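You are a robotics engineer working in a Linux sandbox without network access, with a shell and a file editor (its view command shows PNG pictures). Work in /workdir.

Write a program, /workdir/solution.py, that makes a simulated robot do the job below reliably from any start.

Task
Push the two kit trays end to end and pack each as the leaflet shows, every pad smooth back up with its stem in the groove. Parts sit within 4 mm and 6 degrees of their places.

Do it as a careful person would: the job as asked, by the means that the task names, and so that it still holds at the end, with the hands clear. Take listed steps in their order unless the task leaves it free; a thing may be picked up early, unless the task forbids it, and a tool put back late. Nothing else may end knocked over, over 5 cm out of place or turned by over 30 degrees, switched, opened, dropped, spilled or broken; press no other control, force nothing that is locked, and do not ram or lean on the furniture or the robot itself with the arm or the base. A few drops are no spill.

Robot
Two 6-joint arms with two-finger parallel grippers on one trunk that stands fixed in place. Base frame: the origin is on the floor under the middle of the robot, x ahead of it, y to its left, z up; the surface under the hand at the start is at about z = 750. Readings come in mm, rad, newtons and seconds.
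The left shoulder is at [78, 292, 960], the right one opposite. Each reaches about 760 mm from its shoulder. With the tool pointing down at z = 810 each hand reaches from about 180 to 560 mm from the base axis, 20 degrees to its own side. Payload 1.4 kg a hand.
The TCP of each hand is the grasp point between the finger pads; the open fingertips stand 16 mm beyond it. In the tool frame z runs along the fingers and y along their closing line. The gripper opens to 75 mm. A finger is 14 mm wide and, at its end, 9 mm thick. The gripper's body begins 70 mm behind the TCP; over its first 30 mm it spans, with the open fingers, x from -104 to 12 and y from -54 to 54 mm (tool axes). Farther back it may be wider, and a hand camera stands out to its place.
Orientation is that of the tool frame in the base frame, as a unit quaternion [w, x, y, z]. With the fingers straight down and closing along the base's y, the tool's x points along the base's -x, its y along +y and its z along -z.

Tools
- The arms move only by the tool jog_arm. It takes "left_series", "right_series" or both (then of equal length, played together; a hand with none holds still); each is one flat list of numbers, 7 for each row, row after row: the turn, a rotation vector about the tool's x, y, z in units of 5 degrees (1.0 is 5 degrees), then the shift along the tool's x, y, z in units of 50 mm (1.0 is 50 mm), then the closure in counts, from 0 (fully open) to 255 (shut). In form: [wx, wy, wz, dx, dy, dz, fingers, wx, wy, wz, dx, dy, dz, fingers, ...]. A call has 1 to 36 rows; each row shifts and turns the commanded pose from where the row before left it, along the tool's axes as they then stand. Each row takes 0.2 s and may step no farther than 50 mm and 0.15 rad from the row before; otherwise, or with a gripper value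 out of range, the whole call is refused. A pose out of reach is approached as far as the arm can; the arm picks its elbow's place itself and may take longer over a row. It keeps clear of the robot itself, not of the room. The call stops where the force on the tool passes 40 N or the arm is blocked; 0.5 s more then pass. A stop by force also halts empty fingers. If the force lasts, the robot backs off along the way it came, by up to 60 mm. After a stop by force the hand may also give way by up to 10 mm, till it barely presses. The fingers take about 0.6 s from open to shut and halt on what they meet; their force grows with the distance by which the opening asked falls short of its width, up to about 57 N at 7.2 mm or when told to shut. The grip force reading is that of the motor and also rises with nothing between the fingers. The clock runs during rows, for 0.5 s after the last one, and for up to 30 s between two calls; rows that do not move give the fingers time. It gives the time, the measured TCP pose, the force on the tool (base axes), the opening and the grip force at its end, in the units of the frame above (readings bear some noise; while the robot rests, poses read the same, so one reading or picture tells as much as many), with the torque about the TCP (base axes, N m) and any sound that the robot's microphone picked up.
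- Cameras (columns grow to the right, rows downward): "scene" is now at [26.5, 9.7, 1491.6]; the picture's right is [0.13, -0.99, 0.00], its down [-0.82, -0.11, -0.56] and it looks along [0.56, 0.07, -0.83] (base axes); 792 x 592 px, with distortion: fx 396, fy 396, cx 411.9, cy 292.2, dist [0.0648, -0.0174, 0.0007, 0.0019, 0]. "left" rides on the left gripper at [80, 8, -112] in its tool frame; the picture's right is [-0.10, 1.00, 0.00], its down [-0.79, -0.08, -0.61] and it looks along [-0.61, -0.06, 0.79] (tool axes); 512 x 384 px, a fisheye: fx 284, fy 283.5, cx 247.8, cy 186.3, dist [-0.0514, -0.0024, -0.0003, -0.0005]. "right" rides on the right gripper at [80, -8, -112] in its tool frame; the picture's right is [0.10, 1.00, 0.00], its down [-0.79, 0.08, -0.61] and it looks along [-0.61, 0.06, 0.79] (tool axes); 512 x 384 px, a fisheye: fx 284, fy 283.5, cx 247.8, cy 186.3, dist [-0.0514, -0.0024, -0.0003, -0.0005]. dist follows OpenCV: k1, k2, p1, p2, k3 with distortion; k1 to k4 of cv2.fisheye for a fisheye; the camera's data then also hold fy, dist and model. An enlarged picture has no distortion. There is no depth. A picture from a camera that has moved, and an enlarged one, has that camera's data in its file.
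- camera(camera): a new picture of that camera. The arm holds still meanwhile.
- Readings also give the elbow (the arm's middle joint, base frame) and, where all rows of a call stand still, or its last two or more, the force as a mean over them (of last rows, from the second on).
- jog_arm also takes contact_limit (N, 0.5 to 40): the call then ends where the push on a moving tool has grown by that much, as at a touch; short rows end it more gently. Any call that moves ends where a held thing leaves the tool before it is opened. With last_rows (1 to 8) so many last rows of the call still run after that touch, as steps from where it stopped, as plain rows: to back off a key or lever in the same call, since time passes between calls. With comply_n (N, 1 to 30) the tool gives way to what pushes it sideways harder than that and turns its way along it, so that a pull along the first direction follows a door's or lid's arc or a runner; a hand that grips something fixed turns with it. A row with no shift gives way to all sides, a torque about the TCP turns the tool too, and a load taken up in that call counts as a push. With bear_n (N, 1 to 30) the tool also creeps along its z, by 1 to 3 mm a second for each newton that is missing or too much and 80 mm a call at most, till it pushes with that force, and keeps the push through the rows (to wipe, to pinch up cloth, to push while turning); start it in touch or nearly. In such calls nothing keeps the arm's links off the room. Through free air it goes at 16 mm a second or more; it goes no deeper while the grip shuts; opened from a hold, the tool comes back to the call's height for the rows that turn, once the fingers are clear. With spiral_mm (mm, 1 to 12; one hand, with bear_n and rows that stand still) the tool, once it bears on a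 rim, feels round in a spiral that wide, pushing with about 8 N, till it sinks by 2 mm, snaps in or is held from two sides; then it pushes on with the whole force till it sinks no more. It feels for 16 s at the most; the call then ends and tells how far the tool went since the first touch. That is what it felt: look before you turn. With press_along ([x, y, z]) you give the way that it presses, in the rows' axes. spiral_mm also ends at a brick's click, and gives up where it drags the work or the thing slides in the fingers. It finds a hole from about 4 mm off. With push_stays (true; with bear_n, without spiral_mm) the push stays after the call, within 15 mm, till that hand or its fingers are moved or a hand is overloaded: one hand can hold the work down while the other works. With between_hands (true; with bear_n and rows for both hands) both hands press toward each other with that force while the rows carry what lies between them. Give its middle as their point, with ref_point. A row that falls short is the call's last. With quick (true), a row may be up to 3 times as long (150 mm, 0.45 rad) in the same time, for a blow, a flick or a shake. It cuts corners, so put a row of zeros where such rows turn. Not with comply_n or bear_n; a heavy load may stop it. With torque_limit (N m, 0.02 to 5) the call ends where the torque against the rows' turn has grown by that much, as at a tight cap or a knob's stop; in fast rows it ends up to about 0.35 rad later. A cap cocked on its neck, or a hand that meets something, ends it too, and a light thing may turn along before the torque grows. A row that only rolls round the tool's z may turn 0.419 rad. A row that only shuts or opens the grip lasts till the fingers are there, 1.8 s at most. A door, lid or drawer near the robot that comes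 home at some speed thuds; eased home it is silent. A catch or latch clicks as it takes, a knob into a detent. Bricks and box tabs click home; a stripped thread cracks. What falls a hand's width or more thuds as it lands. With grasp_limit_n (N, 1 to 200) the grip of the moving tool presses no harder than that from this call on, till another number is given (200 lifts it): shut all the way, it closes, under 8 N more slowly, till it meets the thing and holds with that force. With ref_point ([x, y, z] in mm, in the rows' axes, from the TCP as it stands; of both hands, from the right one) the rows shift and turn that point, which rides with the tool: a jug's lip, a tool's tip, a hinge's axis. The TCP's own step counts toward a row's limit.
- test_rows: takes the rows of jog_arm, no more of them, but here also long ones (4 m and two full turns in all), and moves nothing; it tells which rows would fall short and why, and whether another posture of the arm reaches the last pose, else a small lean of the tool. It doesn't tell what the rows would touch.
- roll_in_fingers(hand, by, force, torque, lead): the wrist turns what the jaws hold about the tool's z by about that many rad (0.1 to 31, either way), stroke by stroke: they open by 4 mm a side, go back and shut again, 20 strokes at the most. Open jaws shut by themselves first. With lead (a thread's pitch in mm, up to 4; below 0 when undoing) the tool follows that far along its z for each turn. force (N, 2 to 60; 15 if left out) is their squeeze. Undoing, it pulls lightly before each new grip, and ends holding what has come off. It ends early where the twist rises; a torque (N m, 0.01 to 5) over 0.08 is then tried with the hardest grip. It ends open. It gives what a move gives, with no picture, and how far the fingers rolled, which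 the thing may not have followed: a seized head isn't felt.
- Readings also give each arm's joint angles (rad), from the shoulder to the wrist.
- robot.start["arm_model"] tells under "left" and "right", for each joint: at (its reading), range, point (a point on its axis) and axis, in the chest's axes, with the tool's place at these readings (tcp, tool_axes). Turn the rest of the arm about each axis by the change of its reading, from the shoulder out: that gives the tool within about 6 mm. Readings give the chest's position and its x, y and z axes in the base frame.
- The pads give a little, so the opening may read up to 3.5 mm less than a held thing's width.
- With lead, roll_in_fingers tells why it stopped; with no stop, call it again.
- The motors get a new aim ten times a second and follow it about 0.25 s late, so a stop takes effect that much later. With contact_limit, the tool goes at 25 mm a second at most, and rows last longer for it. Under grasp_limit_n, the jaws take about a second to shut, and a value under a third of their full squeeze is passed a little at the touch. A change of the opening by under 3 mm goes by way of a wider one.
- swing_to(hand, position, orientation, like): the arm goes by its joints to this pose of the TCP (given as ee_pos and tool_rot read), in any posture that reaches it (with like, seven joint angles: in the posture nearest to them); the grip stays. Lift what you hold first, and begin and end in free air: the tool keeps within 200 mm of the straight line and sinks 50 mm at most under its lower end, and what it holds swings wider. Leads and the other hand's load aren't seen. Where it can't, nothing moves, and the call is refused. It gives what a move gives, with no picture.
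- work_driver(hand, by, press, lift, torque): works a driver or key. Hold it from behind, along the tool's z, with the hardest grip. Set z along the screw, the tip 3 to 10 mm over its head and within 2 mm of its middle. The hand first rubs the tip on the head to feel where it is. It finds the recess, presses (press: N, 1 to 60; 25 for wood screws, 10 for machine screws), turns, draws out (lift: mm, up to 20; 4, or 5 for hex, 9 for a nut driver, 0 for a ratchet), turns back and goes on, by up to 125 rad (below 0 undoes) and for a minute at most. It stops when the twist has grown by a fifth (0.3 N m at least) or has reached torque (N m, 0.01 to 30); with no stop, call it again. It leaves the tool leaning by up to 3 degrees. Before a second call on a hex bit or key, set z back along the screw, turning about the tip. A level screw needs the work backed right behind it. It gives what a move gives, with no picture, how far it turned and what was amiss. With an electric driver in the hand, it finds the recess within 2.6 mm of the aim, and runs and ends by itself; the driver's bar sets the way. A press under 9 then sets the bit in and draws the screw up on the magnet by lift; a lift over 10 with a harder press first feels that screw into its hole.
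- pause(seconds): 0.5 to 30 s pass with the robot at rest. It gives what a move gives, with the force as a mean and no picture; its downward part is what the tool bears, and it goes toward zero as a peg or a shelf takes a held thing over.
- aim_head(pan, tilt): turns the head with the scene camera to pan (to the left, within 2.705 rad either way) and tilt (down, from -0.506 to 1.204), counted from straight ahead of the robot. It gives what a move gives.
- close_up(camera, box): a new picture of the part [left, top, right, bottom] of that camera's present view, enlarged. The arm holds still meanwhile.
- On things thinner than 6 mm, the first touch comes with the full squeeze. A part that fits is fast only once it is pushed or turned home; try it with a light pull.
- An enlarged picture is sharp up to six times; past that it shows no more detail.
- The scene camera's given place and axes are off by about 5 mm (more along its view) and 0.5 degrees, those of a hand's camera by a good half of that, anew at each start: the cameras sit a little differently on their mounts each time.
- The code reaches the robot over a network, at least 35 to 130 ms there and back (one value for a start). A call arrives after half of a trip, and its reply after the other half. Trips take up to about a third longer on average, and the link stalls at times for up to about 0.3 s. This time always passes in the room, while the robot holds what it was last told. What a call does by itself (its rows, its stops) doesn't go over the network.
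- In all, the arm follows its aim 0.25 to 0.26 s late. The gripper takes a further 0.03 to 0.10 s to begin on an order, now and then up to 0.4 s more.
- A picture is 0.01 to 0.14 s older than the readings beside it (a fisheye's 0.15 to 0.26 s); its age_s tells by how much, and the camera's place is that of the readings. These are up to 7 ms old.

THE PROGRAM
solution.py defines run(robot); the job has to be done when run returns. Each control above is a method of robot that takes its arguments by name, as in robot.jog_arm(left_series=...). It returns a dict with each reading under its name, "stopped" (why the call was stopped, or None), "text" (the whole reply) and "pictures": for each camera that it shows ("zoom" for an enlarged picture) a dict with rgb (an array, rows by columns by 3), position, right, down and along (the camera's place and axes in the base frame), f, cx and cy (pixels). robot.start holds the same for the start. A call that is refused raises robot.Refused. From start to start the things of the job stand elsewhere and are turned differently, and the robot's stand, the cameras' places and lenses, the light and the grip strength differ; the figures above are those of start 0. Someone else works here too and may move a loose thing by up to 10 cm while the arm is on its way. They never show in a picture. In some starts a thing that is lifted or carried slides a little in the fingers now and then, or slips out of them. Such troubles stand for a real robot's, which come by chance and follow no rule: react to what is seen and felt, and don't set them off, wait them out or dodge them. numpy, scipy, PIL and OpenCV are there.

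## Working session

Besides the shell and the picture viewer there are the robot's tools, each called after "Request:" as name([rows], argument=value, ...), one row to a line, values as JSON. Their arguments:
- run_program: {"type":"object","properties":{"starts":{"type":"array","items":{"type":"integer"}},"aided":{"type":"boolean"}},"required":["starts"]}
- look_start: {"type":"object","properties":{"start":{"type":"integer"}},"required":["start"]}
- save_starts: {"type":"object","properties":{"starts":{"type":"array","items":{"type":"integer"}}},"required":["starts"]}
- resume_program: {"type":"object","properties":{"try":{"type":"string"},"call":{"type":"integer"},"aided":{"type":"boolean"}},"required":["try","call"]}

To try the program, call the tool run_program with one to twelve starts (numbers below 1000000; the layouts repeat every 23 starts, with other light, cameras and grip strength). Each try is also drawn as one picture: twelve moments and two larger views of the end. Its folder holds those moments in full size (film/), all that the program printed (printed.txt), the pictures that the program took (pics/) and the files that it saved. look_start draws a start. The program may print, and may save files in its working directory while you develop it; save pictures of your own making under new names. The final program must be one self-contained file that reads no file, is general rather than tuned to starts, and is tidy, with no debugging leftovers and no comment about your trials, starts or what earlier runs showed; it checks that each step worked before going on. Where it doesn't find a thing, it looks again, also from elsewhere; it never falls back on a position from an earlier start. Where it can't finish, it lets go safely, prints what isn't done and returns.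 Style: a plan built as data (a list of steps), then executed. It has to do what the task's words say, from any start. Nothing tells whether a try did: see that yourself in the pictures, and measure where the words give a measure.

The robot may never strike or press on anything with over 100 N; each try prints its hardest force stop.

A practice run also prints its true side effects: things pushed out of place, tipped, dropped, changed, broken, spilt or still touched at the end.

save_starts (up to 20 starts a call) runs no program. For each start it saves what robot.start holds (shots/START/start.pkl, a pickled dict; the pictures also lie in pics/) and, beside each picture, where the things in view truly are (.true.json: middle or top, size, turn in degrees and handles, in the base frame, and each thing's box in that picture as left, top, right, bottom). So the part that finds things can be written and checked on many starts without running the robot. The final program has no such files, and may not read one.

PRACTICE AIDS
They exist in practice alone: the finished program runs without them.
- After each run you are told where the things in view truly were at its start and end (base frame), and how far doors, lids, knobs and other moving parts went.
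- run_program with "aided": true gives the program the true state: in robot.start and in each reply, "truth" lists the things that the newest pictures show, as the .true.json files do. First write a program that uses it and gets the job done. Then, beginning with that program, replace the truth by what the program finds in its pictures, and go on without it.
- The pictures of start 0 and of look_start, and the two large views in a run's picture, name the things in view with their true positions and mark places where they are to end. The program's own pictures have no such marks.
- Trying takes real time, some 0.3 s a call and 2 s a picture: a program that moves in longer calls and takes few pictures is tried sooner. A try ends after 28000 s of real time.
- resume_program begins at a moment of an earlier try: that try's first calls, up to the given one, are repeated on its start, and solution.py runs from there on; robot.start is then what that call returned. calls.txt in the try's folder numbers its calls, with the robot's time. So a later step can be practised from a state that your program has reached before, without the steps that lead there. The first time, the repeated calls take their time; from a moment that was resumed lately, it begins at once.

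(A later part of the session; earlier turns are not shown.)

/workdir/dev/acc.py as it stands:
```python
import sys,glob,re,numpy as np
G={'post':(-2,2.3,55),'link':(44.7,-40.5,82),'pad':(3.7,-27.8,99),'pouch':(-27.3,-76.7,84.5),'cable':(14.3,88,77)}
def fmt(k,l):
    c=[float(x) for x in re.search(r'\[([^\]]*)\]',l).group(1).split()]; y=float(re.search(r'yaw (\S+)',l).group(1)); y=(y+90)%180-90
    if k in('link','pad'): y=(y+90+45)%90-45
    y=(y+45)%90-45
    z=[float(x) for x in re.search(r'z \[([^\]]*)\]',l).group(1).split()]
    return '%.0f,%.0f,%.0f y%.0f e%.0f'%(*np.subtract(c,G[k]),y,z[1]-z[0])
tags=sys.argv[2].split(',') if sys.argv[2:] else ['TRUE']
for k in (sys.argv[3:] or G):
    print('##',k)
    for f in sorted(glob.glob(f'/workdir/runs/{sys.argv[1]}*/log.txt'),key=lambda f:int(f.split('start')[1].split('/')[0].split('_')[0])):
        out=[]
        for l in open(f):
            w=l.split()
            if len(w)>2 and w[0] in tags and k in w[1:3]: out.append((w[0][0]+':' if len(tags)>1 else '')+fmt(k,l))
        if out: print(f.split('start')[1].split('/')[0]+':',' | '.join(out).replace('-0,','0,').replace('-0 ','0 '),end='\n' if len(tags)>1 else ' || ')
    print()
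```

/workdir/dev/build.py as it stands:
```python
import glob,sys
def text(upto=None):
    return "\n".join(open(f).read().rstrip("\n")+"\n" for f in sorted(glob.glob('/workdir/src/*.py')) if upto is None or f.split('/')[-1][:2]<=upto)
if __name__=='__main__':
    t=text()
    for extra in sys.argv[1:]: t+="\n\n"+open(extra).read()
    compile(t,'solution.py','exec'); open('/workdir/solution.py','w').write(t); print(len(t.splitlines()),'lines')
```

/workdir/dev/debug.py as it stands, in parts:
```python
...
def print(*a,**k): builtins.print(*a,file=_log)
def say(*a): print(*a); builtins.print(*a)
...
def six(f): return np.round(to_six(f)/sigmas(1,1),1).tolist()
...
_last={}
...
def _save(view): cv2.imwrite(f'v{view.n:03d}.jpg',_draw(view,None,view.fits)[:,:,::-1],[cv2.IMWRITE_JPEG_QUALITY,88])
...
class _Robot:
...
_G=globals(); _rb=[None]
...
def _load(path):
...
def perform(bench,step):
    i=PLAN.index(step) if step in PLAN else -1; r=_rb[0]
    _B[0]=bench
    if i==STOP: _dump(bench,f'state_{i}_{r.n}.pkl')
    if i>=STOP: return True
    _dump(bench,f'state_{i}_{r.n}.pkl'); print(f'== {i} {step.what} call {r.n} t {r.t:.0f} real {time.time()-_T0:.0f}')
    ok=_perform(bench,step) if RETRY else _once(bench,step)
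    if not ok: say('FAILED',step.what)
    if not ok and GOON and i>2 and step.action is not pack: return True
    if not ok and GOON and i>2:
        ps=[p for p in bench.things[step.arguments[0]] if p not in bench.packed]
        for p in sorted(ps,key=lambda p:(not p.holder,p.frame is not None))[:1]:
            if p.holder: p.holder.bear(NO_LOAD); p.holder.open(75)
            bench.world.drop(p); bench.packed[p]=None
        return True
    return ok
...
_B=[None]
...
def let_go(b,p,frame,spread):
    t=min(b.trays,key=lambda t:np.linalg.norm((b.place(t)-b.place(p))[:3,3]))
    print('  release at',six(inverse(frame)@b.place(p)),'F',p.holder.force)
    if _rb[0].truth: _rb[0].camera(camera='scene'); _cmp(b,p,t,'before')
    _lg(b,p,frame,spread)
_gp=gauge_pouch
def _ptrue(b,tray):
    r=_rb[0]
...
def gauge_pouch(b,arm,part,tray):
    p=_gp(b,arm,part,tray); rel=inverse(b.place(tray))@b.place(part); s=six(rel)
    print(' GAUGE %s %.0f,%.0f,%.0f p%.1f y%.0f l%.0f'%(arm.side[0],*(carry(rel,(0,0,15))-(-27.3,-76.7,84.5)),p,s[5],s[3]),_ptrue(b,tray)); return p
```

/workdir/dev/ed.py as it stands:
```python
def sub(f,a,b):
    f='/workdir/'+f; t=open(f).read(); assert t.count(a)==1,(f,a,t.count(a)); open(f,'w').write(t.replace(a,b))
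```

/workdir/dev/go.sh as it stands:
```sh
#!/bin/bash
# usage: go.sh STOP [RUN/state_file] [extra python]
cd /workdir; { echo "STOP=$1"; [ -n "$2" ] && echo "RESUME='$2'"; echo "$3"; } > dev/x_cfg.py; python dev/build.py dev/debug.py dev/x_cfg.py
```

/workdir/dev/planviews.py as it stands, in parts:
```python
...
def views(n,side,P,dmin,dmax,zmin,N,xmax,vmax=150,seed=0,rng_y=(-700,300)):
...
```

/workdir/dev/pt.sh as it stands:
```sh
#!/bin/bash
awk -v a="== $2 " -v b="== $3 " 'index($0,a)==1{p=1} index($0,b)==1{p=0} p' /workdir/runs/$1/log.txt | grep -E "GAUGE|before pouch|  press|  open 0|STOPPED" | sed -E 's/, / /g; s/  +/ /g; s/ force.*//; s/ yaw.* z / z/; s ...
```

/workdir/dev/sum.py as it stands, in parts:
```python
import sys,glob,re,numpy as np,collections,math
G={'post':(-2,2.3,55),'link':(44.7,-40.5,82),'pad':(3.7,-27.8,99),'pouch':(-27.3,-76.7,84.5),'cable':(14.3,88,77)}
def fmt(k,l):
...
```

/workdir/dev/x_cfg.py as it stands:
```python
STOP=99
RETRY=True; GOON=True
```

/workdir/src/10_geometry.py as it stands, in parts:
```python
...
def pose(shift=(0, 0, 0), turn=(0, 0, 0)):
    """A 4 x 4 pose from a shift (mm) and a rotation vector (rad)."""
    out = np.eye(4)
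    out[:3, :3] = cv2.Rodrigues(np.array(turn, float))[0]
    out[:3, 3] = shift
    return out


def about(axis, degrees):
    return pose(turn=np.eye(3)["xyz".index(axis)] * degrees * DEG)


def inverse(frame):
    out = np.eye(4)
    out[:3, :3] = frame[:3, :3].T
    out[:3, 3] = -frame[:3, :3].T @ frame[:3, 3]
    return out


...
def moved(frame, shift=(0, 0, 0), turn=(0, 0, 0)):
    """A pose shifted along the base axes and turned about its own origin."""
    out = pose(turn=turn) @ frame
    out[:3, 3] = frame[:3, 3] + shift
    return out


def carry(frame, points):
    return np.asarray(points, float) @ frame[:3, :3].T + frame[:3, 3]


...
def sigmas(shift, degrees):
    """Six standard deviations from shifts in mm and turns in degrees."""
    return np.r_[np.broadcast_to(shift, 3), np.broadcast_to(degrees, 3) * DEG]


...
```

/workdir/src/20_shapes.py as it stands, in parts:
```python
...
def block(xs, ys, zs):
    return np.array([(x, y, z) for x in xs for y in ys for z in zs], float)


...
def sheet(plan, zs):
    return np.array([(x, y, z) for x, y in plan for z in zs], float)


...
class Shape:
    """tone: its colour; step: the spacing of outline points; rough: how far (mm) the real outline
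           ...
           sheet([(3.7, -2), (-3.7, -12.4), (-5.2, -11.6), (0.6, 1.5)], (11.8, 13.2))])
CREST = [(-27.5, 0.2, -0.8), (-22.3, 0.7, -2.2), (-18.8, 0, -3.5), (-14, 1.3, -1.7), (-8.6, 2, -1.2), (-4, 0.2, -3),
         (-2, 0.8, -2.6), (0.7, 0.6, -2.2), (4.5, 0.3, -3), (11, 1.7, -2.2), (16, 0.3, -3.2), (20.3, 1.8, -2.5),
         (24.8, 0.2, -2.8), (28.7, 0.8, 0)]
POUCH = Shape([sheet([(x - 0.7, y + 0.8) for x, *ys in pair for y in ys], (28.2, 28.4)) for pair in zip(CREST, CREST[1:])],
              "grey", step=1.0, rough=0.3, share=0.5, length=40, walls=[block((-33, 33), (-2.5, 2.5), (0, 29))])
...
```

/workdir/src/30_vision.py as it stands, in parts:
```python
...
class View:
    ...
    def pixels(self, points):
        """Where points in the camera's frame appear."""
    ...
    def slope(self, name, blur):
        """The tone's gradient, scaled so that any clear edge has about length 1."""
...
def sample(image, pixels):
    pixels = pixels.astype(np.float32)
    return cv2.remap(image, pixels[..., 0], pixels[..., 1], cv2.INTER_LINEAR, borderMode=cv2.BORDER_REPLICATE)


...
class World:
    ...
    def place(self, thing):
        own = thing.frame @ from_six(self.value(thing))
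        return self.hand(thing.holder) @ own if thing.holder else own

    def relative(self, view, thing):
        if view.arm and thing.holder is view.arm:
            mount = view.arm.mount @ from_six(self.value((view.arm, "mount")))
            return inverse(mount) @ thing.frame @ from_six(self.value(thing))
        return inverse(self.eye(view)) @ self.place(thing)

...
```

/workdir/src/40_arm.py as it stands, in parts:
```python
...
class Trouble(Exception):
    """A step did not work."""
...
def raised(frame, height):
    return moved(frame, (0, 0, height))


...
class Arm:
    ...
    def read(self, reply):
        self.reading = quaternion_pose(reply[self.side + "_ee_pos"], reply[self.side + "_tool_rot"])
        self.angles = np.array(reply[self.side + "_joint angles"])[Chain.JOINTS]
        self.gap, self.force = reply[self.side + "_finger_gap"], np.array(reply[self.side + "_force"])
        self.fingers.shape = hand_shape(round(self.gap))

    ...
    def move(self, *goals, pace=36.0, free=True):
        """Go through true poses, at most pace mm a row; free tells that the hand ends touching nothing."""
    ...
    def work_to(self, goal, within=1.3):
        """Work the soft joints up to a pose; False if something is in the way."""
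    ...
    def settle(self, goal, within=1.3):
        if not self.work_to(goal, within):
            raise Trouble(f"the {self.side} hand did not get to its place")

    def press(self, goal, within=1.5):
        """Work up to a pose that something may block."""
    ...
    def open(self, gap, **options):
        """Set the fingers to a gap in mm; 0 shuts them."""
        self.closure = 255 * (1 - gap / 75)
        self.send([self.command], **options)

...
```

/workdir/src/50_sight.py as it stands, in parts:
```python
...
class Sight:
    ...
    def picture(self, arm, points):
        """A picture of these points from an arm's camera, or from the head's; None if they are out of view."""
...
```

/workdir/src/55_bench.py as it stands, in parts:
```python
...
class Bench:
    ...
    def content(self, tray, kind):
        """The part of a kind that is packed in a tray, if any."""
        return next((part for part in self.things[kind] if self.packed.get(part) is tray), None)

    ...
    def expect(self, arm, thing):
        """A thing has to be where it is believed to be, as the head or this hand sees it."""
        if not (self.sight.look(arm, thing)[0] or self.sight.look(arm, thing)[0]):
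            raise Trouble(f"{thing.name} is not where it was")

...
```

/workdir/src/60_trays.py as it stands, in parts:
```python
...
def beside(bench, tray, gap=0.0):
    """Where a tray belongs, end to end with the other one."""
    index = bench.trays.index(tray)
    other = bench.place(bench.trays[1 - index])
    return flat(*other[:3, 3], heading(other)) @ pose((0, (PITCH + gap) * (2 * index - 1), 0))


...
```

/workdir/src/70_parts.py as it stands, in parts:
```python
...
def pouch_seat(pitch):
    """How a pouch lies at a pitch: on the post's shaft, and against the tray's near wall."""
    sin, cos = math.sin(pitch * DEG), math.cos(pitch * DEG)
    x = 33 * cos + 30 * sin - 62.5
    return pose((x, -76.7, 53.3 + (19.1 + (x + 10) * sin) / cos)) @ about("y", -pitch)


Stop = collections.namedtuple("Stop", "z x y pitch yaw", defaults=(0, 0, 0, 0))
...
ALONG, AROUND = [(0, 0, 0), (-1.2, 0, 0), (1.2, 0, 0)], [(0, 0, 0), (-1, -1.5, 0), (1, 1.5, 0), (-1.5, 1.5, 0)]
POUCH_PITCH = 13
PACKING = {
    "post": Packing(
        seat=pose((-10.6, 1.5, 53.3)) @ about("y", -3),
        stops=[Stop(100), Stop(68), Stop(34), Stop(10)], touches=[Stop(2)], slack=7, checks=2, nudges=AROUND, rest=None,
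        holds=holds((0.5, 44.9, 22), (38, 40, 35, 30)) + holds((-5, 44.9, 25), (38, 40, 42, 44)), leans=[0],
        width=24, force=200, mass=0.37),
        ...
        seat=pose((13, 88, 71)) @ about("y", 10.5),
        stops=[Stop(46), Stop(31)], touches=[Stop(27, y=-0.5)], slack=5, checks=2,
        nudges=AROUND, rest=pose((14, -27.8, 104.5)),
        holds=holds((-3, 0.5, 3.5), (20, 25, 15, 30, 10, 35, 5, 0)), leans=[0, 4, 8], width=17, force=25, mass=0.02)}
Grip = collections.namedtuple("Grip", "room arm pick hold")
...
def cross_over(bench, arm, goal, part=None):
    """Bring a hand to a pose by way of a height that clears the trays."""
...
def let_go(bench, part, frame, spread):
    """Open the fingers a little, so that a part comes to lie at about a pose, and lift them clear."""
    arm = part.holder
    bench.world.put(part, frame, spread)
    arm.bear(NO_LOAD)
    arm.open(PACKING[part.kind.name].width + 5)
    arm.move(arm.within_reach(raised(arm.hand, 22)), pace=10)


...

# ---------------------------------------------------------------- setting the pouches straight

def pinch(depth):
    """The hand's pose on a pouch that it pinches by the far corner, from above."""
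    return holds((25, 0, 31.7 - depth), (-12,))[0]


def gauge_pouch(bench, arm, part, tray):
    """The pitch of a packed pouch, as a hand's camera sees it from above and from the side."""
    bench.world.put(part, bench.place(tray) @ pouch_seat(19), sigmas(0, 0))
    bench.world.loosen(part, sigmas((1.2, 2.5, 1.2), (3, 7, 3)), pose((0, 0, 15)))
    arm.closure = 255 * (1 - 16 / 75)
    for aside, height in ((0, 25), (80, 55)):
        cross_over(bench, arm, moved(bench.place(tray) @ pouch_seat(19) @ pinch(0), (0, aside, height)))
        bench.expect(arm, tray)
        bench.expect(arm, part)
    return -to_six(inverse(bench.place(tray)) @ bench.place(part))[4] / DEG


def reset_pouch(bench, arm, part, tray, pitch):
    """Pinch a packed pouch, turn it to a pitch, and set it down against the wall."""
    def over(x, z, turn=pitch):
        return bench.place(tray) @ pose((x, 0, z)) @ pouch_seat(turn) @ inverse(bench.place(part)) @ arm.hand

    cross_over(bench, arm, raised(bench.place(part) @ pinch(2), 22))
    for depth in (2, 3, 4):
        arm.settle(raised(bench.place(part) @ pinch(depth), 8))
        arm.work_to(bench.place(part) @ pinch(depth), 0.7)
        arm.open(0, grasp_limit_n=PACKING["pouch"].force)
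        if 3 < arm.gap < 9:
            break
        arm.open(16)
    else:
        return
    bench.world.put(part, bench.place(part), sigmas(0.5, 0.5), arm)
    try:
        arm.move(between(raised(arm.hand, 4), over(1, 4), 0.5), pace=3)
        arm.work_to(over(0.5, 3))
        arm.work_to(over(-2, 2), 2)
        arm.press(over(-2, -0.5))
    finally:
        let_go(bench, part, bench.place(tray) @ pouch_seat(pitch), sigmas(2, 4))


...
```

```bash
cd /workdir; python - <<'EOF'
s=open('src/70_parts.py').read(); i=s.index('\n\n# ---------------------------------------------------------------- setting the pouches straight')
open('src/70_parts.py','w').write(s[:i])
open('src/80_pouches.py','w').write('''
# ---------------------------------------------------------------- setting the pouches straight
# A pouch balances on the post's shaft and only friction holds its slant, so a knock tips it towards the wall.

CORNER = np.array([33, 0, 31])


def pinch(pitch, depth=0.0):
    """The hand's pose on a pouch whose far corner it pinches from above."""
    return pose(CORNER - (0, 0, depth)) @ about("y", min(pitch, 30) / 2 + max(pitch - 30, 0)) @ DOWN @ pose((1, 0, -16))


def fit_pouch(views):
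    """The pitch and pose in its tray at which a pouch's crest fits some views best, and how well; each
    view comes with the tray's pose in it."""
    sides = np.array([[(x, ys[side], CREST_HEIGHT) for x, *ys in CREST] for side in (0, 1)])
    shares = np.linspace(0.1, 0.9, 4)[:, None, None, None]
    rim = sides[:, :-1] * (1 - shares) + sides[:, 1:] * shares
    beyond = rim + 0.05 * np.cross((0, 0, 1), np.diff(sides, axis=1)) * np.array([1, -1])[:, None, None]
    spread, random = np.array([14, 0.8, 2.5, 0.6, 2.5 * DEG, 2.5 * DEG]), np.random.default_rng(0)
    tried = np.c_[random.uniform(2, 65, 5000), random.standard_normal((5000, 5)) * spread[1:]]
    for blur in (4, 3, 2, 1.5, 1.2, 1.2):
        frames = np.array([pouch_seat(pitch) @ pose(shift, (lean, 0, yaw)) for pitch, *shift, lean, yaw in tried])
        score = -0.004 * ((tried / spread)[:, 1:] ** 2).sum(1)
        for view, tray in views:
            seen = tray @ frames
            here, there = (view.pixels(points.reshape(-1, 3) @ seen[:, :3, :3].swapaxes(1, 2) + seen[:, None, :3, 3])
                           for points in (rim, beyond))
            normals = (there - here) / np.linalg.norm(there - here, axis=2, keepdims=True)
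            match = -(sample(view.slope(POUCH.tone, blur), here) * normals).sum(2)
            score += (match * np.abs(match)).mean(1) / len(views)
        best = tried[np.argsort(-score)[:30]]
        jitter = random.standard_normal((30, 30, 6)) * spread * 0.05 * blur
        jitter[:, 0] = 0
        tried = (best[:, None] + jitter).reshape(-1, 6)
    pitch, _, y, _, lean, yaw = best[0]
    return pitch, pouch_seat(pitch) @ pose((0, y, 0), (lean, 0, yaw)), score.max()


def gauge_pouch(bench, arm, part, tray):
    """The pitch of a packed pouch, as a hand's camera sees it from the side and from above."""
    arm.closure, views = 255 * (1 - 16 / 75), []
    for aside, height in ((80, 55), (0, 27)):
        cross_over(bench, arm, moved(bench.place(tray) @ pouch_seat(19) @ pinch(19), (0, aside, height)))
        bench.expect(arm, tray)
        view = bench.sight.picture(arm, carry(bench.place(tray) @ pouch_seat(19), block((-40, 40), (-8, 8), (10, 36))))
        views.append((view, bench.world.relative(view, tray)))
    pitch, frame, score = fit_pouch(views)
    if score < 0.2:
        raise Trouble(f"{part.name} is not seen in its place")
    bench.world.put(part, bench.place(tray) @ frame, sigmas(0.7, 1.5))
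    return pitch


def reset_pouch(bench, arm, part, tray, now, pitch):
    """Pinch a packed pouch, turn it to a pitch, and set it down on the shaft and against the wall."""
    def over(x, z, turn):
        frame = pose(carry(pouch_seat(pitch), CORNER) + (x, 0, z)) @ about("y", -turn) @ pose(-CORNER)
        return bench.place(tray) @ frame @ inverse(bench.place(part)) @ arm.hand

    for depth in (3, 4.5):
        arm.settle(raised(bench.place(part) @ pinch(now, depth), 9))
        arm.work_to(bench.place(part) @ pinch(now, depth), 0.7)
        arm.open(0, grasp_limit_n=PINCH_FORCE)
        if 3 < arm.gap < 9:
            break
        arm.open(16)
    else:
        arm.move(raised(arm.hand, 22), pace=10)
        return
    bench.world.put(part, bench.place(part), sigmas(0.5, 0.5), arm)
    try:
        arm.move(moved(arm.hand, (1, 0, 3)), over(2, 3 + (now - pitch) / 5, (now + pitch) / 2), pace=4)
        set_down(arm, over, pitch)
    except Trouble as trouble:
        print(f"{part.name}: {trouble}")
    let_go(bench, part, bench.place(tray) @ pouch_seat(pitch), sigmas(2, 4))


PINCH_FORCE = 20


def set_down(arm, over, pitch):
    arm.work_to(over(2, 0.5, pitch - 3), 0.8)
    arm.move(over(2, 0.5, pitch + 4), pace=4, free=False)
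    arm.press(over(-2, -0.4, pitch + 7))


def straighten_pouch(bench, index):
    """Bring a packed pouch to the leaflet's slant."""
    arm, tray = bench.use(bench.arms[index]), bench.trays[index]
    part, aim = bench.content(tray, "pouch"), POUCH_PITCH - 1.5
    for attempt in range(6):
        pitch = gauge_pouch(bench, arm, part, tray)
        if abs(pitch - POUCH_PITCH) < 3 + attempt / 3:
            return
        aim -= (pitch - POUCH_PITCH) / 3 if attempt and pitch < 20 else 0
        reset_pouch(bench, arm, part, tray, pitch, aim)
    raise Trouble(f"{part.name} does not keep its slant")
''')
EOF
cd dev; python - <<'EOF'
from ed import sub
import re
s=open('../src/20_shapes.py').read()
i=s.index('CREST = ['); j=s.index('LIMB =')
ns={}; exec(s[i:s.index('POUCH = Shape')],ns)
items=['(%g, %g, %g)'%(round(x-.7,1),round(a+.8,1),round(b+.8,1)) for x,a,b in ns['CREST']]
import textwrap
body='\n         '.join(textwrap.wrap(' '.join(t.replace(' ','~')+',' for t in items)[:-1],108)).replace('~',' ')
s=s[:i]+'CREST = ['+body+']\nCREST_HEIGHT = 28.2\n'+'''POUCH = Shape([sheet([(x, y) for x, *ys in pair for y in ys], (CREST_HEIGHT, CREST_HEIGHT + 0.2))
               for pair in zip(CREST, CREST[1:])],
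              "grey", step=1.0, rough=0.3, share=0.5, length=40, walls=[block((-33, 33), (-2.5, 2.5), (0, 29))])
'''+s[j:]
open('../src/20_shapes.py','w').write(s)
sub('dev/debug.py',"_gp=gauge_pouch\n","""_gp=gauge_pouch; _fp=fit_pouch; _SH=[]
def fit_pouch(views):
    o=_fp(views); _last['score']=o[2]; _last['views']=[(dict(v.__dict__,arm=None,tones={},slopes={}),t) for v,t in views]
    for v,t in views: v.fits.append((POUCH,t@o[1],[],(0,255,0))); _save(v)
    return o
""")
sub('dev/debug.py',"""    p=_gp(b,arm,part,tray); rel=""","""    try: p=_gp(b,arm,part,tray)
    except Trouble: print(' GAUGE fail %.2f'%_last.get('score',0),_ptrue(b,tray)); raise
    rel=""")
sub('dev/debug.py',"""p,s[5],s[3]),_ptrue(b,tray)); return p""","""p,s[5],s[3]),'s%.2f'%_last['score'],_ptrue(b,tray)); return p""")
EOF
cat > x_pouch2.py <<'EOF'

def _v1(arm,over,p):
    arm.work_to(over(2,0.5,p-3),0.8); arm.move(over(2,0.5,p+4),pace=4,free=False); arm.press(over(-2,-0.4,p+7))
def _v2(arm,over,p):
    arm.work_to(over(1,2,p),0.8); arm.work_to(over(-1.5,1.5,p),2); arm.press(over(-1.5,-1,p+3))
def _v3(arm,over,p):
    arm.work_to(over(2,2,p+3),0.8); arm.press(over(-2,-0.5,p+3))
def _v4(arm,over,p):
    _v1(arm,over,p); arm.open(0,grasp_limit_n=2)
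def _run2(robot):
    global set_down,PINCH_FORCE
    r=_rb[0]=_Robot(robot); b=_B[0]=_load('/workdir/runs/'+RESUME)
    def post(): return [t['foot_top_z'][1]-t['foot_top_z'][0] for t in r.truth if t['name']=='kit post' and abs(t['centre'][1]-b.place(tray)[1,3])<30]
    for index,trials in TRIALS:
        arm,tray=b.use(b.arms[index]),b.trays[index]; part=b.content(tray,'pouch')
        try:
            p=gauge_pouch(b,arm,part,tray); say('start %.0f'%p,_ptrue(b,tray))
            for v,aim,force in trials:
                def set_down(*a): _G['_v%d'%v](*a); pre.append(_ptrue(b,tray)[5:].split(' y')[0]+' tip%.1f'%carry(inverse(b.place(tray))@arm.hand,(0,0,16))[2])
                pre=[]; PINCH_FORCE=force; reset_pouch(b,arm,part,tray,p,aim); p=gauge_pouch(b,arm,part,tray)
                say(v,aim,force,*pre,'>',_ptrue(b,tray)[5:].split(' y')[0],'g%.0f'%p,*post())
        except Trouble as e: say(e)
    b.use(None)
EOF
cd ..; ls runs/059_start6/state_11*; echo "STOP=99; RESUME='059_start6/'+'$(basename runs/059_start6/state_11*)'; TRIALS=[(i,[(v,11.5,f) for f in (20,40,10) for v in (1,2,3,4)]) for i in (1,0)]" > dev/x_cfg.py; python dev/build.py dev/debug.py dev/x_pouch2.py dev/x_cfg.py
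```

```text
runs/059_start6/state_11_433.pkl
2009 lines
```

Request:
resume_program(try="059_start6", call=433, aided=true)

```text
start 6: the program ran to its end; ended at 1177 s after 571 calls; force stops 0; side effects: none; picture: runs/061_start6/film.png
truly, at the start (base frame, mm): kit post middle [568.0, 50.0, 804.0], turned 0.0 degrees; kit link arm middle [322.0, -461.0, 764.0], turned 85.0 degrees; kit charging pad middle [392.0, 323.0, 788.0], turned -86.0 degrees; kit screw pouch middle [525.0, -441.0, 771.0], turned -88.0 degrees; kit cable bundle middle [423.0, -429.0, 764.0], turned 94.0 degrees; kit tray middle [393.0, -209.0, 801.0], turned -81.0 degrees; kit post middle [568.0, -195.0, 804.0], turned 0.0 degrees; kit link arm middle [368.0, -446.0, 764.0], turned -89.0 degrees; kit charging pad middle [537.0, 327.0, 788.0], turned -91.0 degrees; kit screw pouch middle [575.0, -439.0, 771.0], turned -88.0 degrees; kit cable bundle middle [474.0, -443.0, 764.0], turned -87.0 degrees; kit tray middle [385.0, 94.0, 801.0], turned -102.0 degrees; small parts board middle [440.0, -444.0, 759.0], turned -88.0 degrees; pad rest middle [465.0, 325.0, 767.0], turned -89.0 degrees; post rest middle [558.0, -75.0, 775.0], turned -90.0 degrees
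truly, at the end (base frame, mm): kit post middle [382.0, 108.0, 806.0], turned 179.0 degrees; kit link arm middle [428.0, 64.0, 832.0], turned -91.0 degrees; kit charging pad middle [389.0, 78.0, 850.0], turned -91.0 degrees; kit screw pouch middle [357.0, 32.0, 836.0], turned -2.0 degrees; kit cable bundle middle [423.0, -429.0, 764.0], turned 94.0 degrees; kit tray middle [379.0, -128.0, 801.0], turned -91.0 degrees; kit post middle [379.0, -127.0, 805.0], turned -2.0 degrees; kit link arm middle [423.0, -173.0, 832.0], turned -91.0 degrees; kit charging pad middle [382.0, -154.0, 849.0], turned -91.0 degrees; kit screw pouch middle [330.0, -202.0, 785.0], turned -173.0 degrees; kit cable bundle middle [474.0, -443.0, 764.0], turned -87.0 degrees; kit tray middle [385.0, 107.0, 801.0], turned -91.0 degrees; small parts board middle [440.0, -444.0, 759.0], turned -88.0 degrees; pad rest middle [465.0, 325.0, 767.0], turned -89.0 degrees
start 14 true -0,1,2 p15 y-1 l0
1 11.5 20 1,1,0 p19 tip107.6 > 1,1,0 p21 g20 95.0
2 11.5 20 -0,2,0 p16 tip104.0 > -0,2,0 p17 g17 95.0
3 11.5 20 -0,1,0 p16 tip105.7 > -0,1,0 p17 g16 95.0
4 11.5 20 -0,2,0 p15 tip104.0 > -0,2,-0 p23 g22 95.0
1 11.5 40 2,2,0 p19 tip106.7 > 1,3,-0 p24 g23 95.0
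2 11.5 40 1,2,0 p15 tip105.5 > 1,2,0 p17 g16 95.0
3 11.5 40 -0,1,2 p12 tip105.3 > 1,1,-0 p27 g26 95.0
4 11.5 40 1,1,-0 p19 tip104.4 > 1,1,-0 p23 g22 95.0
1 11.5 10 -0,3,2 p11 tip103.9 > -0,3,2 p15 g16 104.0
2 11.5 10 1,2,2 p14 tip103.9 > 1,2,0 p14 g15 104.0
3 11.5 10 1,1,2 p13 tip104.0 > 1,1,2 p15 g15 104.0
4 11.5 10 1,1,2 p14 tip104.0 > 1,1,2 p16 g16 104.0
start 27 true 1,-4,-0 p27 y0 l0
1 11.5 20 -1,0,6 p5 tip107.0 > 1,-1,-0 p24 g24 95.0
2 11.5 20 1,-0,0 p14 tip104.0 > 1,-0,0 p15 g15 95.0
3 11.5 20 1,-0,0 p16 tip103.8 > 1,-0,-0 p23 g21 95.0
4 11.5 20 1,-1,0 p16 tip105.5 > 1,-1,0 p17 g16 95.0
1 11.5 40 1,-1,-0 p20 tip104.1 > 1,-0,-0 p21 g19 95.0
2 11.5 40 1,-1,0 p16 tip105.1 > 1,-1,0 p18 g18 95.0
3 11.5 40 -0,0,0 p15 tip103.1 > -0,0,-0 p27 g27 95.0
4 11.5 40 -0,-1,0 p16 tip105.1 > -0,-1,-0 p21 g21 95.0
1 11.5 10 1,-0,2 p10 tip105.5 > 2,-0,-0 p27 g26 95.0
2 11.5 10 0,-1,2 p8 tip103.2 > 2,-1,-0 p27 g29 95.0
pouch 1 is not seen in its place
```

```bash
cd /workdir; for s in 3 4 5 6 8 10 18; do awk '/^== 13 /{p=1} /^== 15 /{p=0} p' runs/059_start$s/log.txt | grep -E "^ pick|before cable|after cable|^  press|release at|open 22" | sed -E 's/, / /g; s/  +/ /g; s/ at \[.*grip \[\S+ \S+ \S+ \S+ (\S+).*/ t\1/; s/ F .*//; s/ tilt \S+//; s/ (before|after) cable true//; s/belief err/err/; s/ open 22.*moved/O/; s/ press . x/P/; s/ release at/R/; s/ pick cable . (.)\S+ room/\n\1/' | tr '\n' ' ' | sed -E 's/ ([lr] [0-9]+ t)/\n\1/g; s/  +/ /g' | grep -E "\[ ?[0-9.]+ (7|8|9)[0-9]\." | sed -E 's/^(\S+ \S+ \S+).* (P[0-9] \[[^]]*\]) R/\1 \2 R/; s/(\[\S+ \S+ \S+) \S+ \S+ \S+\] R/\1] R/; s/(O \[\S+ \S+ \S+) [^]]*\]/\1]/; s/ err [^]]*\] yaw (\S+) z [^]]*\] *$/ y\1/' | cut -c1-220; done; python dev/acc.py 059 TRUE cable post link| cut -c1-420
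```

```text
l 35 t-20.0 P1 [-0.5 0.2 2.0] R [-6.1 0.4 29.6 0.2 0.2 -0.3] [ 16.9 89.6 103. ] err [-3.7 -0.5 5.2] yaw 0.0 z [ 87. 119.] [16.5 86. 77. ] err [-2.7 2.8 1. ] yaw 5.0 z [60. 95.] O [0.4 1.3 -0.4] 
r 47 t-20.0 P1 [-0.2 0.3 0.5] R [-5.8 0.3 27.3 -0.0 -0.1 -0.1] [ 10.9 89.4 104. ] err [ 2.2 -0.4 1.9] yaw 1.0 z [ 87. 120.] [16.5 84.3 77. ] err [-2.7 4.5 1. ] yaw 4.0 z [60. 95.] O [-0.8 -0.4 -0.3] 
l 20 t-35.0 P1 [0.6 0.3 -1.0] R [-4.1 -0.0 25.9 -0.1 -0.3 0.3] [ 15.5 88.3 102. ] err [-1. 0.5 2.2] yaw 1.0 z [ 86. 118.] [16.5 88.3 78. ] err [-2.7 0.5 -0. ] yaw 1.0 z [61. 95.] O [-0.0 -1.1 -0.2] 
r 18 t-25.0 P3 [-0.1 1.2 -0.3] R [-5.5 1.1 32.5 1.0 -0.3 0.7] [ 14. 92. 109.] err [ 0.3 -2.2 1.9] yaw 0.0 z [100. 119.] [15. 82. 82.] err [-1.2 6.8 -4. ] yaw 8.0 z [ 59. 104.] O [-3.7 -3.2 -2.9] 
l 35 t-20.0 P3 [-0.3 0.1 4.8] R [-5.8 0.7 30.5 0.5 0.6 -0.2] [ 16.9 89.6 105. ] err [-3.1 -0.2 4.1] yaw 1.0 z [ 90. 120.] [16.9 88.6 77. ] err [-3.1 0.2 1. ] yaw -1.0 z [59. 94.] O [0.5 -1.5 0.1] 
r 92 t-20.0 P2 [-0.4 -0.2 1.5] R [-6.0 -1.1 27.7 -0.2 -0.1 0.1] [ 11. 87.4 106. ] err [2. 0.2 0.3] yaw 0.0 z [ 88. 123.] [15. 85.6 77. ] err [-1.2 3.2 1. ] yaw 3.0 z [60. 94.] O [0.2 -0.3 0.3] 
l 19 t-35.0 P3 [1.6 -0.8 0.8] R [-1.5 -0.7 26.6 -0.6 -1.2 0.1] [ 21.3 90.2 105. ] err [-4.3 -2.1 -0.6] yaw 2.0 z [ 89. 121.] [15.3 89.9 78. ] err [-1.5 -1.1 -0. ] yaw 0.0 z [61. 95.] O [-1.5 0.0 -0.7] 
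r 69 t-20.0 P3 [1.3 -0.0 3.2] R [-4.5 0.5 30.4 0.1 -0.6 -0.3] [ 15.4 90.3 107. ] err [-0.5 -1. 1.7] yaw -1.0 z [ 90. 124.] [14.4 89.3 77. ] err [-0.7 -0.5 1. ] yaw 2.0 z [60. 94.] O [0.4 1.1 1.4] 
l 30 t-20.0 P1 [0.5 -0.5 1.3] R [-5.3 -1.7 25.3 -0.5 -0.9 0.0] [ 16.9 88.6 100. ] err [-3.8 -1.5 3.9] yaw 0.0 z [ 85. 115.] [18. 87.7 77. ] err [-4.2 1.1 1. ] yaw 0.0 z [60. 94.] O [-0.1 1.8 0.2] 
r 84 t-25.0 P1 [-0.4 0.2 -0.4] R [-6.3 -0.3 26.7 -0.3 -0.4 -0.2] [ 10.9 89.4 104. ] err [ 1.5 -0.9 1.4] yaw 0.0 z [ 87. 120.] [15.1 84.6 78. ] err [-1.3 4.2 -0. ] yaw 4.0 z [60. 95.] O [0.3 -0.7 -0.5] 
l 17 t-35.0 P1 [0.4 -0.5 -1.0] R [-3.9 -0.7 25.2 0.2 0.7 0.3] [ 15. 89. 103.] err [-0.4 -0.9 0.5] yaw 0.0 z [ 88. 118.] [17. 88. 77.] err [-3.2 0.8 1. ] yaw -1.0 z [60. 95.] O [1.4 -0.1 0.2] 
r 7 t-20.0 P3 [-0.5 1.0 0.7] R [-7.1 -1.4 30.2 0.1 -0.1 0.2] [ 13. 87. 106.] err [-0.7 0.4 3. ] yaw 0.0 z [ 93. 119.] [16. 83. 77.] err [-2.2 5.8 1. ] yaw 6.0 z [60. 95.] O [0.3 -0.1 -0.6] 
l 19 t-35.0 P1 [0.3 0.1 0.8] R [-4.3 0.1 28.4 0.2 -1.3 -0.1] [ 14.6 89.8 104. ] err [ 0. -0.9 2.7] yaw 1.0 z [ 87. 120.] [17.6 88.7 78. ] err [-3.8 0.1 -0. ] yaw 0.0 z [61. 95.] O [0.5 -0.9 -0.0] 
r 25 t-25.0 P3 [0.7 -1.4 -1.6] R [-5.0 -0.6 25.2 -0.0 -0.5 -0.1] [ 14.1 88.6 102. ] err [-0.7 -0.4 1.7] yaw 1.0 z [ 85. 119.] [14.5 85.8 78. ] err [-0.7 3. -0. ] yaw 1.0 z [60. 95.] O [0.8 -2.2 -0.7] 
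## cable
3: 3,-4,0 y4 e35 | 2,-2,1 y4 e35 || 4: 3,0,1 y1 e34 | 1,-6,5 y8 e45 || 5: 4,1,0 y0 e33 | 1,-2,1 y3 e35 || 6: 3,2,1 y0 e34 | 0,1,1 y2 e33 || 8: 3,1,1 y0 e34 | 3,-3,1 y4 e35 || 10: 2,0,1 y0 e34 | 2,-5,0 y6 e35 || 18: 0,-2,1 y1 e34 | 3,1,1 y0 e34 || 
## post
3: 2,-4,0 y0 e95 | 1,0,0 y-1 e95 || 4: 3,-2,0 y0 e95 | 1,1,0 y-1 e95 || 5: 0,-3,0 y-1 e95 | 0,-1,0 y0 e95 || 6: 3,-1,0 y0 e95 | -2,1,1 y0 e104 || 8: 1,-3,0 y-1 e95 | 2,0,0 y0 e95 || 10: 2,-3,0 y0 e95 | 3,0,-1 y0 e95 || 18: 2,-3,0 y-1 e95 | 0,3,0 y-1 e95 || 
## link
3: -1,0,0 y0 e17 | -1,3,0 y0 e17 || 4: -1,-2,0 y0 e17 | 0,-1,0 y0 e17 || 5: 1,0,0 y-1 e17 | 0,0,0 y0 e17 || 6: 0,0,0 y0 e17 | 0,0,0 y0 e16 || 8: -1,1,0 y0 e17 | 0,-3,0 y1 e17 || 10: -1,0,0 y0 e17 | -1,1,0 y1 e17 || 18: -1,-2,0 y0 e17 | 1,1,0 y-1 e17 || 
```

```bash
cd /workdir/dev; python - <<'EOF'
from ed import sub
P='src/70_parts.py'
sub(P,'''        stops=[Stop(46), Stop(31)], touches=[Stop(27, y=-0.5)], slack=5, checks=2,
        nudges=AROUND, rest=pose((14, -27.8, 104.5)),
        holds=holds((-3, 0.5, 3.5), (20, 25, 15, 30, 10, 35, 5, 0)), leans=[0, 4, 8], width=17, force=25, mass=0.02)}''',
'''        stops=[Stop(z, x=0.5, y=-1.5) for z in (46, 27, 10)], touches=[Stop(2, x=0.5, y=-1)], slack=6, checks=1,
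        nudges=AROUND, rest=pose((14, -27.8, 104.5)),
        holds=holds((-34, 2.6, 9.8), (20, 25, 15, 30, 10, 35, 5, 0)), leans=[0, 4, 8], width=8.3, force=40, mass=0.02)}''')
sub(P,'arm.open(PACKING[part.kind.name].width + 5)','arm.open(arm.gap + 4.5)')
P='src/80_pouches.py'
sub(P,'''        set_down(arm, over, pitch)
''','''        arm.work_to(over(1, 2, pitch), 0.8)
        arm.work_to(over(-1.5, 1.5, pitch), 2)
        arm.press(over(-1.5, -1, pitch + 3))
''')
sub(P,'''PINCH_FORCE = 20


def set_down(arm, over, pitch):
    arm.work_to(over(2, 0.5, pitch - 3), 0.8)
    arm.move(over(2, 0.5, pitch + 4), pace=4, free=False)
    arm.press(over(-2, -0.4, pitch + 7))


''','')
sub(P,'grasp_limit_n=PINCH_FORCE','grasp_limit_n=PACKING["pouch"].force')
sub(P,'POUCH_PITCH - 1.5','POUCH_PITCH - 4.5')
sub('dev/debug.py',"""call {r.n} t {r.t:.0f} real {time.time()-_T0:.0f}')
    ok=""","""call {r.n} t {r.t:.0f} real {time.time()-_T0:.0f}',*(['ROW',np.array(six(inverse(beside(bench,bench.trays[0]))@bench.place(bench.trays[0])))[[0,1,5]]] if i>2 else []))
    ok=""")
EOF
cd ..; dev/go.sh 99 059_start6/state_11_433.pkl "RETRY=True; GOON=True"
```

```text
1979 lines
```

Request:
resume_program(try="059_start6", call=433, aided=true)

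```text
start 6: the program ran to its end; ended at 774 s after 145 calls; force stops 0; side effects: none; picture: runs/062_start6/film.png
truly, at the start (base frame, mm): kit post middle [568.0, 50.0, 804.0], turned 0.0 degrees; kit link arm middle [322.0, -461.0, 764.0], turned 85.0 degrees; kit charging pad middle [392.0, 323.0, 788.0], turned -86.0 degrees; kit screw pouch middle [525.0, -441.0, 771.0], turned -88.0 degrees; kit cable bundle middle [423.0, -429.0, 764.0], turned 94.0 degrees; kit tray middle [393.0, -209.0, 801.0], turned -81.0 degrees; kit post middle [568.0, -195.0, 804.0], turned 0.0 degrees; kit link arm middle [368.0, -446.0, 764.0], turned -89.0 degrees; kit charging pad middle [537.0, 327.0, 788.0], turned -91.0 degrees; kit screw pouch middle [575.0, -439.0, 771.0], turned -88.0 degrees; kit cable bundle middle [474.0, -443.0, 764.0], turned -87.0 degrees; kit tray middle [385.0, 94.0, 801.0], turned -102.0 degrees; small parts board middle [440.0, -444.0, 759.0], turned -88.0 degrees; pad rest middle [465.0, 325.0, 767.0], turned -89.0 degrees; post rest middle [558.0, -75.0, 775.0], turned -90.0 degrees
truly, at the end (base frame, mm): kit post middle [387.0, 108.0, 805.0], turned -3.0 degrees; kit link arm middle [432.0, 66.0, 832.0], turned -92.0 degrees; kit charging pad middle [392.0, 80.0, 849.0], turned -92.0 degrees; kit screw pouch middle [359.0, 32.0, 836.0], turned -2.0 degrees; kit cable bundle middle [425.0, -424.0, 764.0], turned 79.0 degrees; kit tray middle [380.0, -128.0, 801.0], turned -92.0 degrees; kit post middle [380.0, -127.0, 805.0], turned -2.0 degrees; kit link arm middle [424.0, -172.0, 832.0], turned -91.0 degrees; kit charging pad middle [383.0, -155.0, 849.0], turned -91.0 degrees; kit screw pouch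 middle [351.0, -205.0, 835.0], turned -2.0 degrees; kit cable bundle middle [474.0, -443.0, 764.0], turned -87.0 degrees; kit tray middle [388.0, 107.0, 801.0], turned -91.0 degrees; small parts board middle [440.0, -444.0, 759.0], turned -88.0 degrees; pad rest middle [465.0, 325.0, 767.0], turned -89.0 degrees
FAILED pack a cable into the left tray
CRASH AttributeError("'NoneType' object has no attribute 'frame'")
```

```bash
cd /workdir; grep -E "^== |GAUGE|^ pick|open 0|^pack a|settle . x[3-9]" runs/062_start6/log.txt | sed -E 's/, / /g; s/  +/ /g' | cut -c1-150 | head -40
```

```text
== 11 straighten the left pouch call 433 t 0 real 1 ROW [-0.1 -0.6 0.5]
 GAUGE l 0,0,-0 p13.1 y-2 l-2 s0.55 true -0,1,2 p15 y-1 l0
== 12 straighten the right pouch call 441 t 544 real 23 ROW [-0.2 -0.6 0.5]
 GAUGE r 1,-3,-1 p25.7 y-0 l1 s0.51 true 1,-4,-0 p27 y0 l0
 settle r x3 [-0.3 0.1 0.9 0.1 0.0 -0.0]
 open 0: gap 4.7 force 49.7 hand moved [0.1 -0.0 0.0 -0.0 -0.1 -0.0]
 GAUGE r 0,-0,0 p12.0 y-2 l-1 s0.52 true 1,-1,0 p13 y0 l0
== 13 pack a cable into the left tray call 469 t 583 real 110 ROW [-0.2 -0.6 0.5]
 pick cable 2 right room 16 at [429.2 -429.4 756.0 0.1 0.1 93.1] grip [-28.4 2.6 26.3 0.0 -5.0 0.0]
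 settle r x5 [3.8 -0.7 3.5 -0.5 -0.8 0.2]
pack a cable into the left tray: the right hand did not get to its place
 pick cable 2 right room 16 at [430.2 -430.3 756.0 0.0 0.3 95.6] grip [-27.0 2.6 25.8 0.0 0.0 0.0]
 settle r x8 [1.2 -1.9 3.4 -0.5 -0.1 -0.1]
 open 0: gap 0.0 force 9.9 hand moved [1.5 0.1 0.7 0.1 -0.6 0.0]
pack a cable into the left tray: cable 2 is not properly between the fingers (0 mm)
 pick cable 2 right room 13 at [430.8 -431.8 756.0 -0.1 -0.0 91.6] grip [-29.9 2.6 26.8 0.0 -10.0 0.0]
 settle r x7 [1.3 -1.4 2.6 -0.3 -0.4 -0.0]
 open 0: gap 0.0 force 16.1 hand moved [-0.6 1.2 -0.2 -0.0 0.2 0.1]
pack a cable into the left tray: cable 2 is not properly between the fingers (0 mm)
 pick cable 2 right room 16 at [432.0 -428.4 756.5 1.4 1.7 91.7] grip [-29.9 2.6 26.8 0.0 -10.0 0.0]
 settle r x8 [1.8 -0.4 2.8 -0.1 -0.5 -0.1]
 open 0: gap 0.1 force 30.2 hand moved [5.5 -0.8 0.0 0.2 -1.3 0.0]
pack a cable into the left tray: cable 2 is not properly between the fingers (0 mm)
 pick cable 2 right room 9 at [433.2 -426.7 756.8 1.9 2.0 91.7] grip [-31.4 2.6 27.1 0.0 -15.0 0.0]
 settle r x4 [0.4 0.2 0.5 -0.1 -0.2 0.2]
 settle r x4 [1.4 -0.5 1.7 -0.0 -0.2 0.1]
 open 0: gap 0.3 force 0.2 hand moved [4.7 -1.3 -0.4 -0.3 -1.2 0.3]
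pack a cable into the left tray: cable 2 is not properly between the fingers (0 mm)
== 14 pack a cable into the right tray call 560 t 746 real 346 ROW [-0. -0.5 0.5]
 pick cable 2 right room 29 at [433.1 -426.5 757.1 1.5 2.0 91.5] grip [-28.4 2.6 26.3 0.0 -5.0 0.0]
 settle r x4 [1.1 -0.6 1.8 -0.2 -0.3 0.0]
 open 0: gap 0.0 force 1.2 hand moved [2.4 -1.6 0.6 -0.3 -0.5 0.2]
pack a cable into the right tray: cable 2 is not properly between the fingers (0 mm)
```

```bash
cd /workdir; python - <<'EOF'
import cv2
print(cv2.imread('v/above.png').shape, cv2.imread('v/above_raw.png').shape)
EOF
```

```text
(800, 1250, 3) (960, 1500, 3)
```

View /workdir/v/above.png

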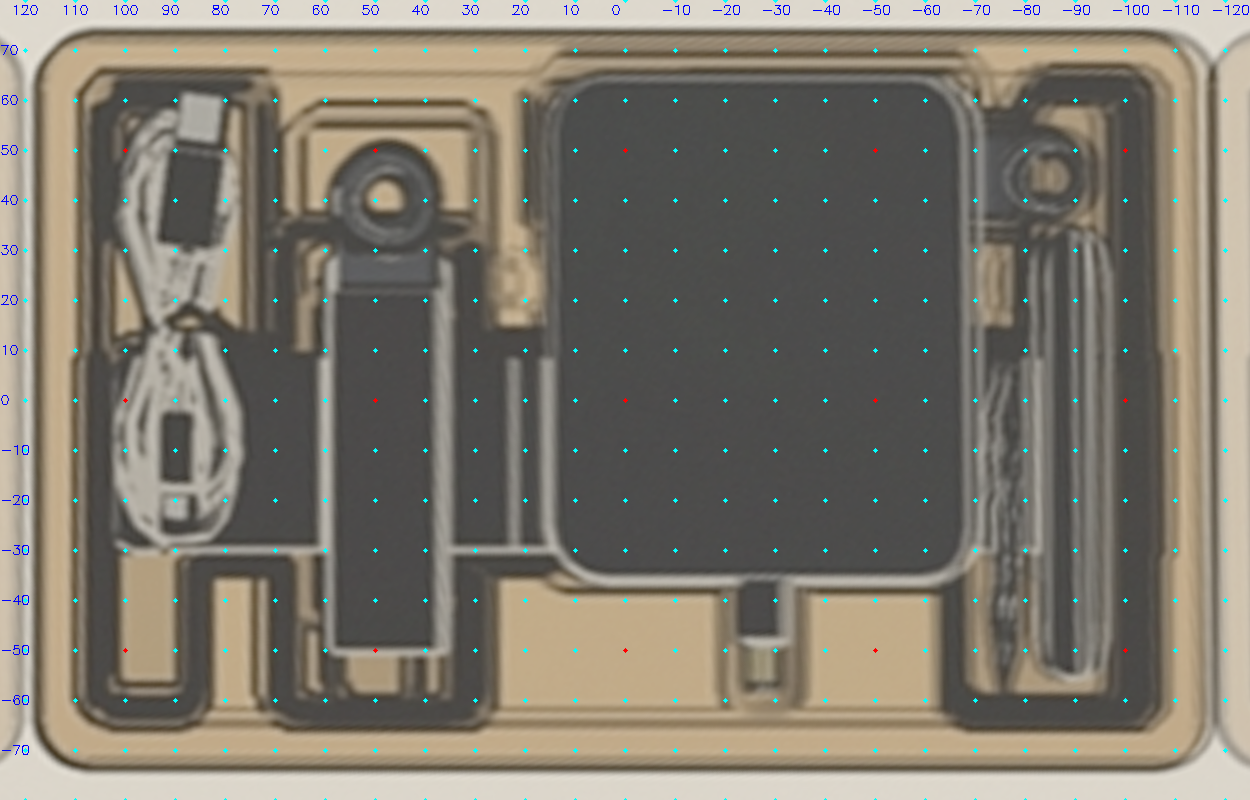

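```bash
cd /workdir; sed -i 's/(14.3,88,77)/(16,88,77)/' dev/acc.py dev/sum.py; for s in 3 4 5 8 10 18; do awk '/^== 3 /{p=1} /^== 4 /{p=0} p' runs/059_start$s/log.txt | grep -E "before post|after post|packed post|release at|open 2|PACKED" | sed -E 's/, / /g; s/  +/ /g; s/ F .*//; s/ yaw.*//; s/ (before|after|packed) post true//; s/belief err/err/; s/ open 2.*moved/O/; s/ release at/R/; s/ tray \[.*//; s/PACKED post . //; s/(O \[\S+ \S+ \S+) [^]]*\]/\1]/;s/(R \[\S+ \S+ \S+) [^]]*\]/\1]/' | tr '\n' ' ' | cut -c1-260; echo; done; cat > dev/hy.py <<'EOF'
import sys,json,re,numpy as np,math
name=sys.argv[1]
for run in sys.argv[2:]:
    d=f'/workdir/runs/{run}/'; st=[(int(l.split(' call ')[1].split()[0]),l.split()[1]) for l in open(d+'log.txt') if re.match(r'== \d',l)]
    H={}
    for l in open(d+'truth.jsonl'):
        n,t,T,_=json.loads(l); step=[i for c,i in st if c<=n][-1]
        for k in [x for x in T if x[0]=='kit tray']:
            for x in T:
                if name in x[0] and abs(x[1][0]-k[1][0])<60 and abs(x[1][1]-k[1][1])<110 and x[1][2]<860:
                    h=math.radians(k[2]+90); dx,dy=np.subtract(x[1],k[1])[:2]
                    H.setdefault('L' if k[1][1]>0 else 'R',{})[step]='%.0f,%.0f,e%.0f'%(dx*math.cos(h)+dy*math.sin(h),-dx*math.sin(h)+dy*math.cos(h),x[4][1]-x[4][0])
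    for s,h in H.items():
        out=[];last=None
        for i,v in h.items():
            if v!=last: out.append(f'#{i} {v}')
            last=v
        print(run[4:],s,' '.join(out))
EOF
python dev/hy.py 'kit post' 059_start{3,5,6,8,10} | cut -c1-200
```

```text
R [-1.9 0.1 2.8]  [-3. 0.9 60. ] err [-2.1 0.6 -3. ]  [-0.9 -2. 55. ] err [-2.2 3.5 -0.3] O [10.1 -5.0 8.0]  off [-1.5 -2.1 1.7 1.3 3.4 -0.9]  [-0.9 -2. 55. ] err [-3.7 1.3 0.9] 

R [1.6 0.7 2.3]  [-1. 2. 58.] err [-0.7 0.2 -0.9]  [-1. 2. 55.] err [-2.2 -0.5 -0.3] O [4.2 -1.7 2.3]  off [1.6 0.4 0.4 0.5 1.6 -0.1]  [-1. 2. 55.] err [-0.6 -0.1 -0.1] 

R [-1.0 -0.2 4.2]  [-4. 0.9 60. ] err [-0.4 0.3 -1.2]  [-3. -1.1 55. ] err [-0.2 2.6 -0.3] O [5.6 -4.2 2.7]  off [-1.1 -2.7 -0.3 -0.4 -0.7 -1.2]  [-3. -1.1 55. ] err [-1.3 -0.2 -0.6] 

R [-0.7 -0.4 4.6]  [-2. -0.1 61. ] err [-2.1 1.1 -2.1]  [-1. -1. 55.] err [-2.2 2.5 -0.3] O [3.9 -2.3 2.3]  off [-0.4 -2.8 2.0 -1.2 2.5 -1.5]  [-1. -1. 55.] err [-2.6 -0.4 1.4] 

R [6.7 1.5 3.5]  [-2. -1. 59.] err [ 5.3 4. -0.6]  [-1. -2. 55.] err [-2.2 3.5 -0.3] O [6.4 -2.8 4.7]  off [6.6 0.5 -2.9 1.2 2.4 -0.3]  [-1. -2. 55.] err [ 4.6 3.9 -3.2] 

R [6.8 1.2 2.1]  [-2. 0. 57.] err [5.5 2.7 0.6]  [-2. -1. 55.] err [-1.1 2.5 -0.3] O [3.9 -2.1 2.2]  off [2.6 -2.0 -2.9 0.5 -0.2 -0.8]  [-1. -1. 55.] err [ 0.6 0.4 -3. ] 

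start3 L #3 -1,-2,e95 #5 -1,-1,e95 #9 -2,-2,e95 #11 -1,-2,e95 #15 -1,-2,e94 #16 -0,-2,e95
start3 R #4 -1,2,e95 #6 -0,2,e95 #12 -1,2,e95
start5 L #3 -3,-1,e95 #5 -2,-1,e95 #7 -3,-1,e95 #11 -2,-1,e95 #13 -3,-2,e95 #16 -2,-1,e95
start5 R #4 -1,3,e95 #6 -2,3,e95 #10 -2,1,e95
start6 L #3 -0,2,e95 #11 1,1,e95
start6 R #4 -4,2,e104 #8 -5,2,e104 #10 -4,2,e104 #14 -4,3,e104
start8 L #3 -1,-1,e95
start8 R #4 -0,2,e95 #6 -0,3,e95 #12 1,3,e95 #14 -0,2,e95
start10 L #3 -1,-2,e95 #7 -1,-1,e95 #13 0,-1,e95
start10 R #4 1,3,e95 #6 0,3,e95 #13 1,2,e95
```

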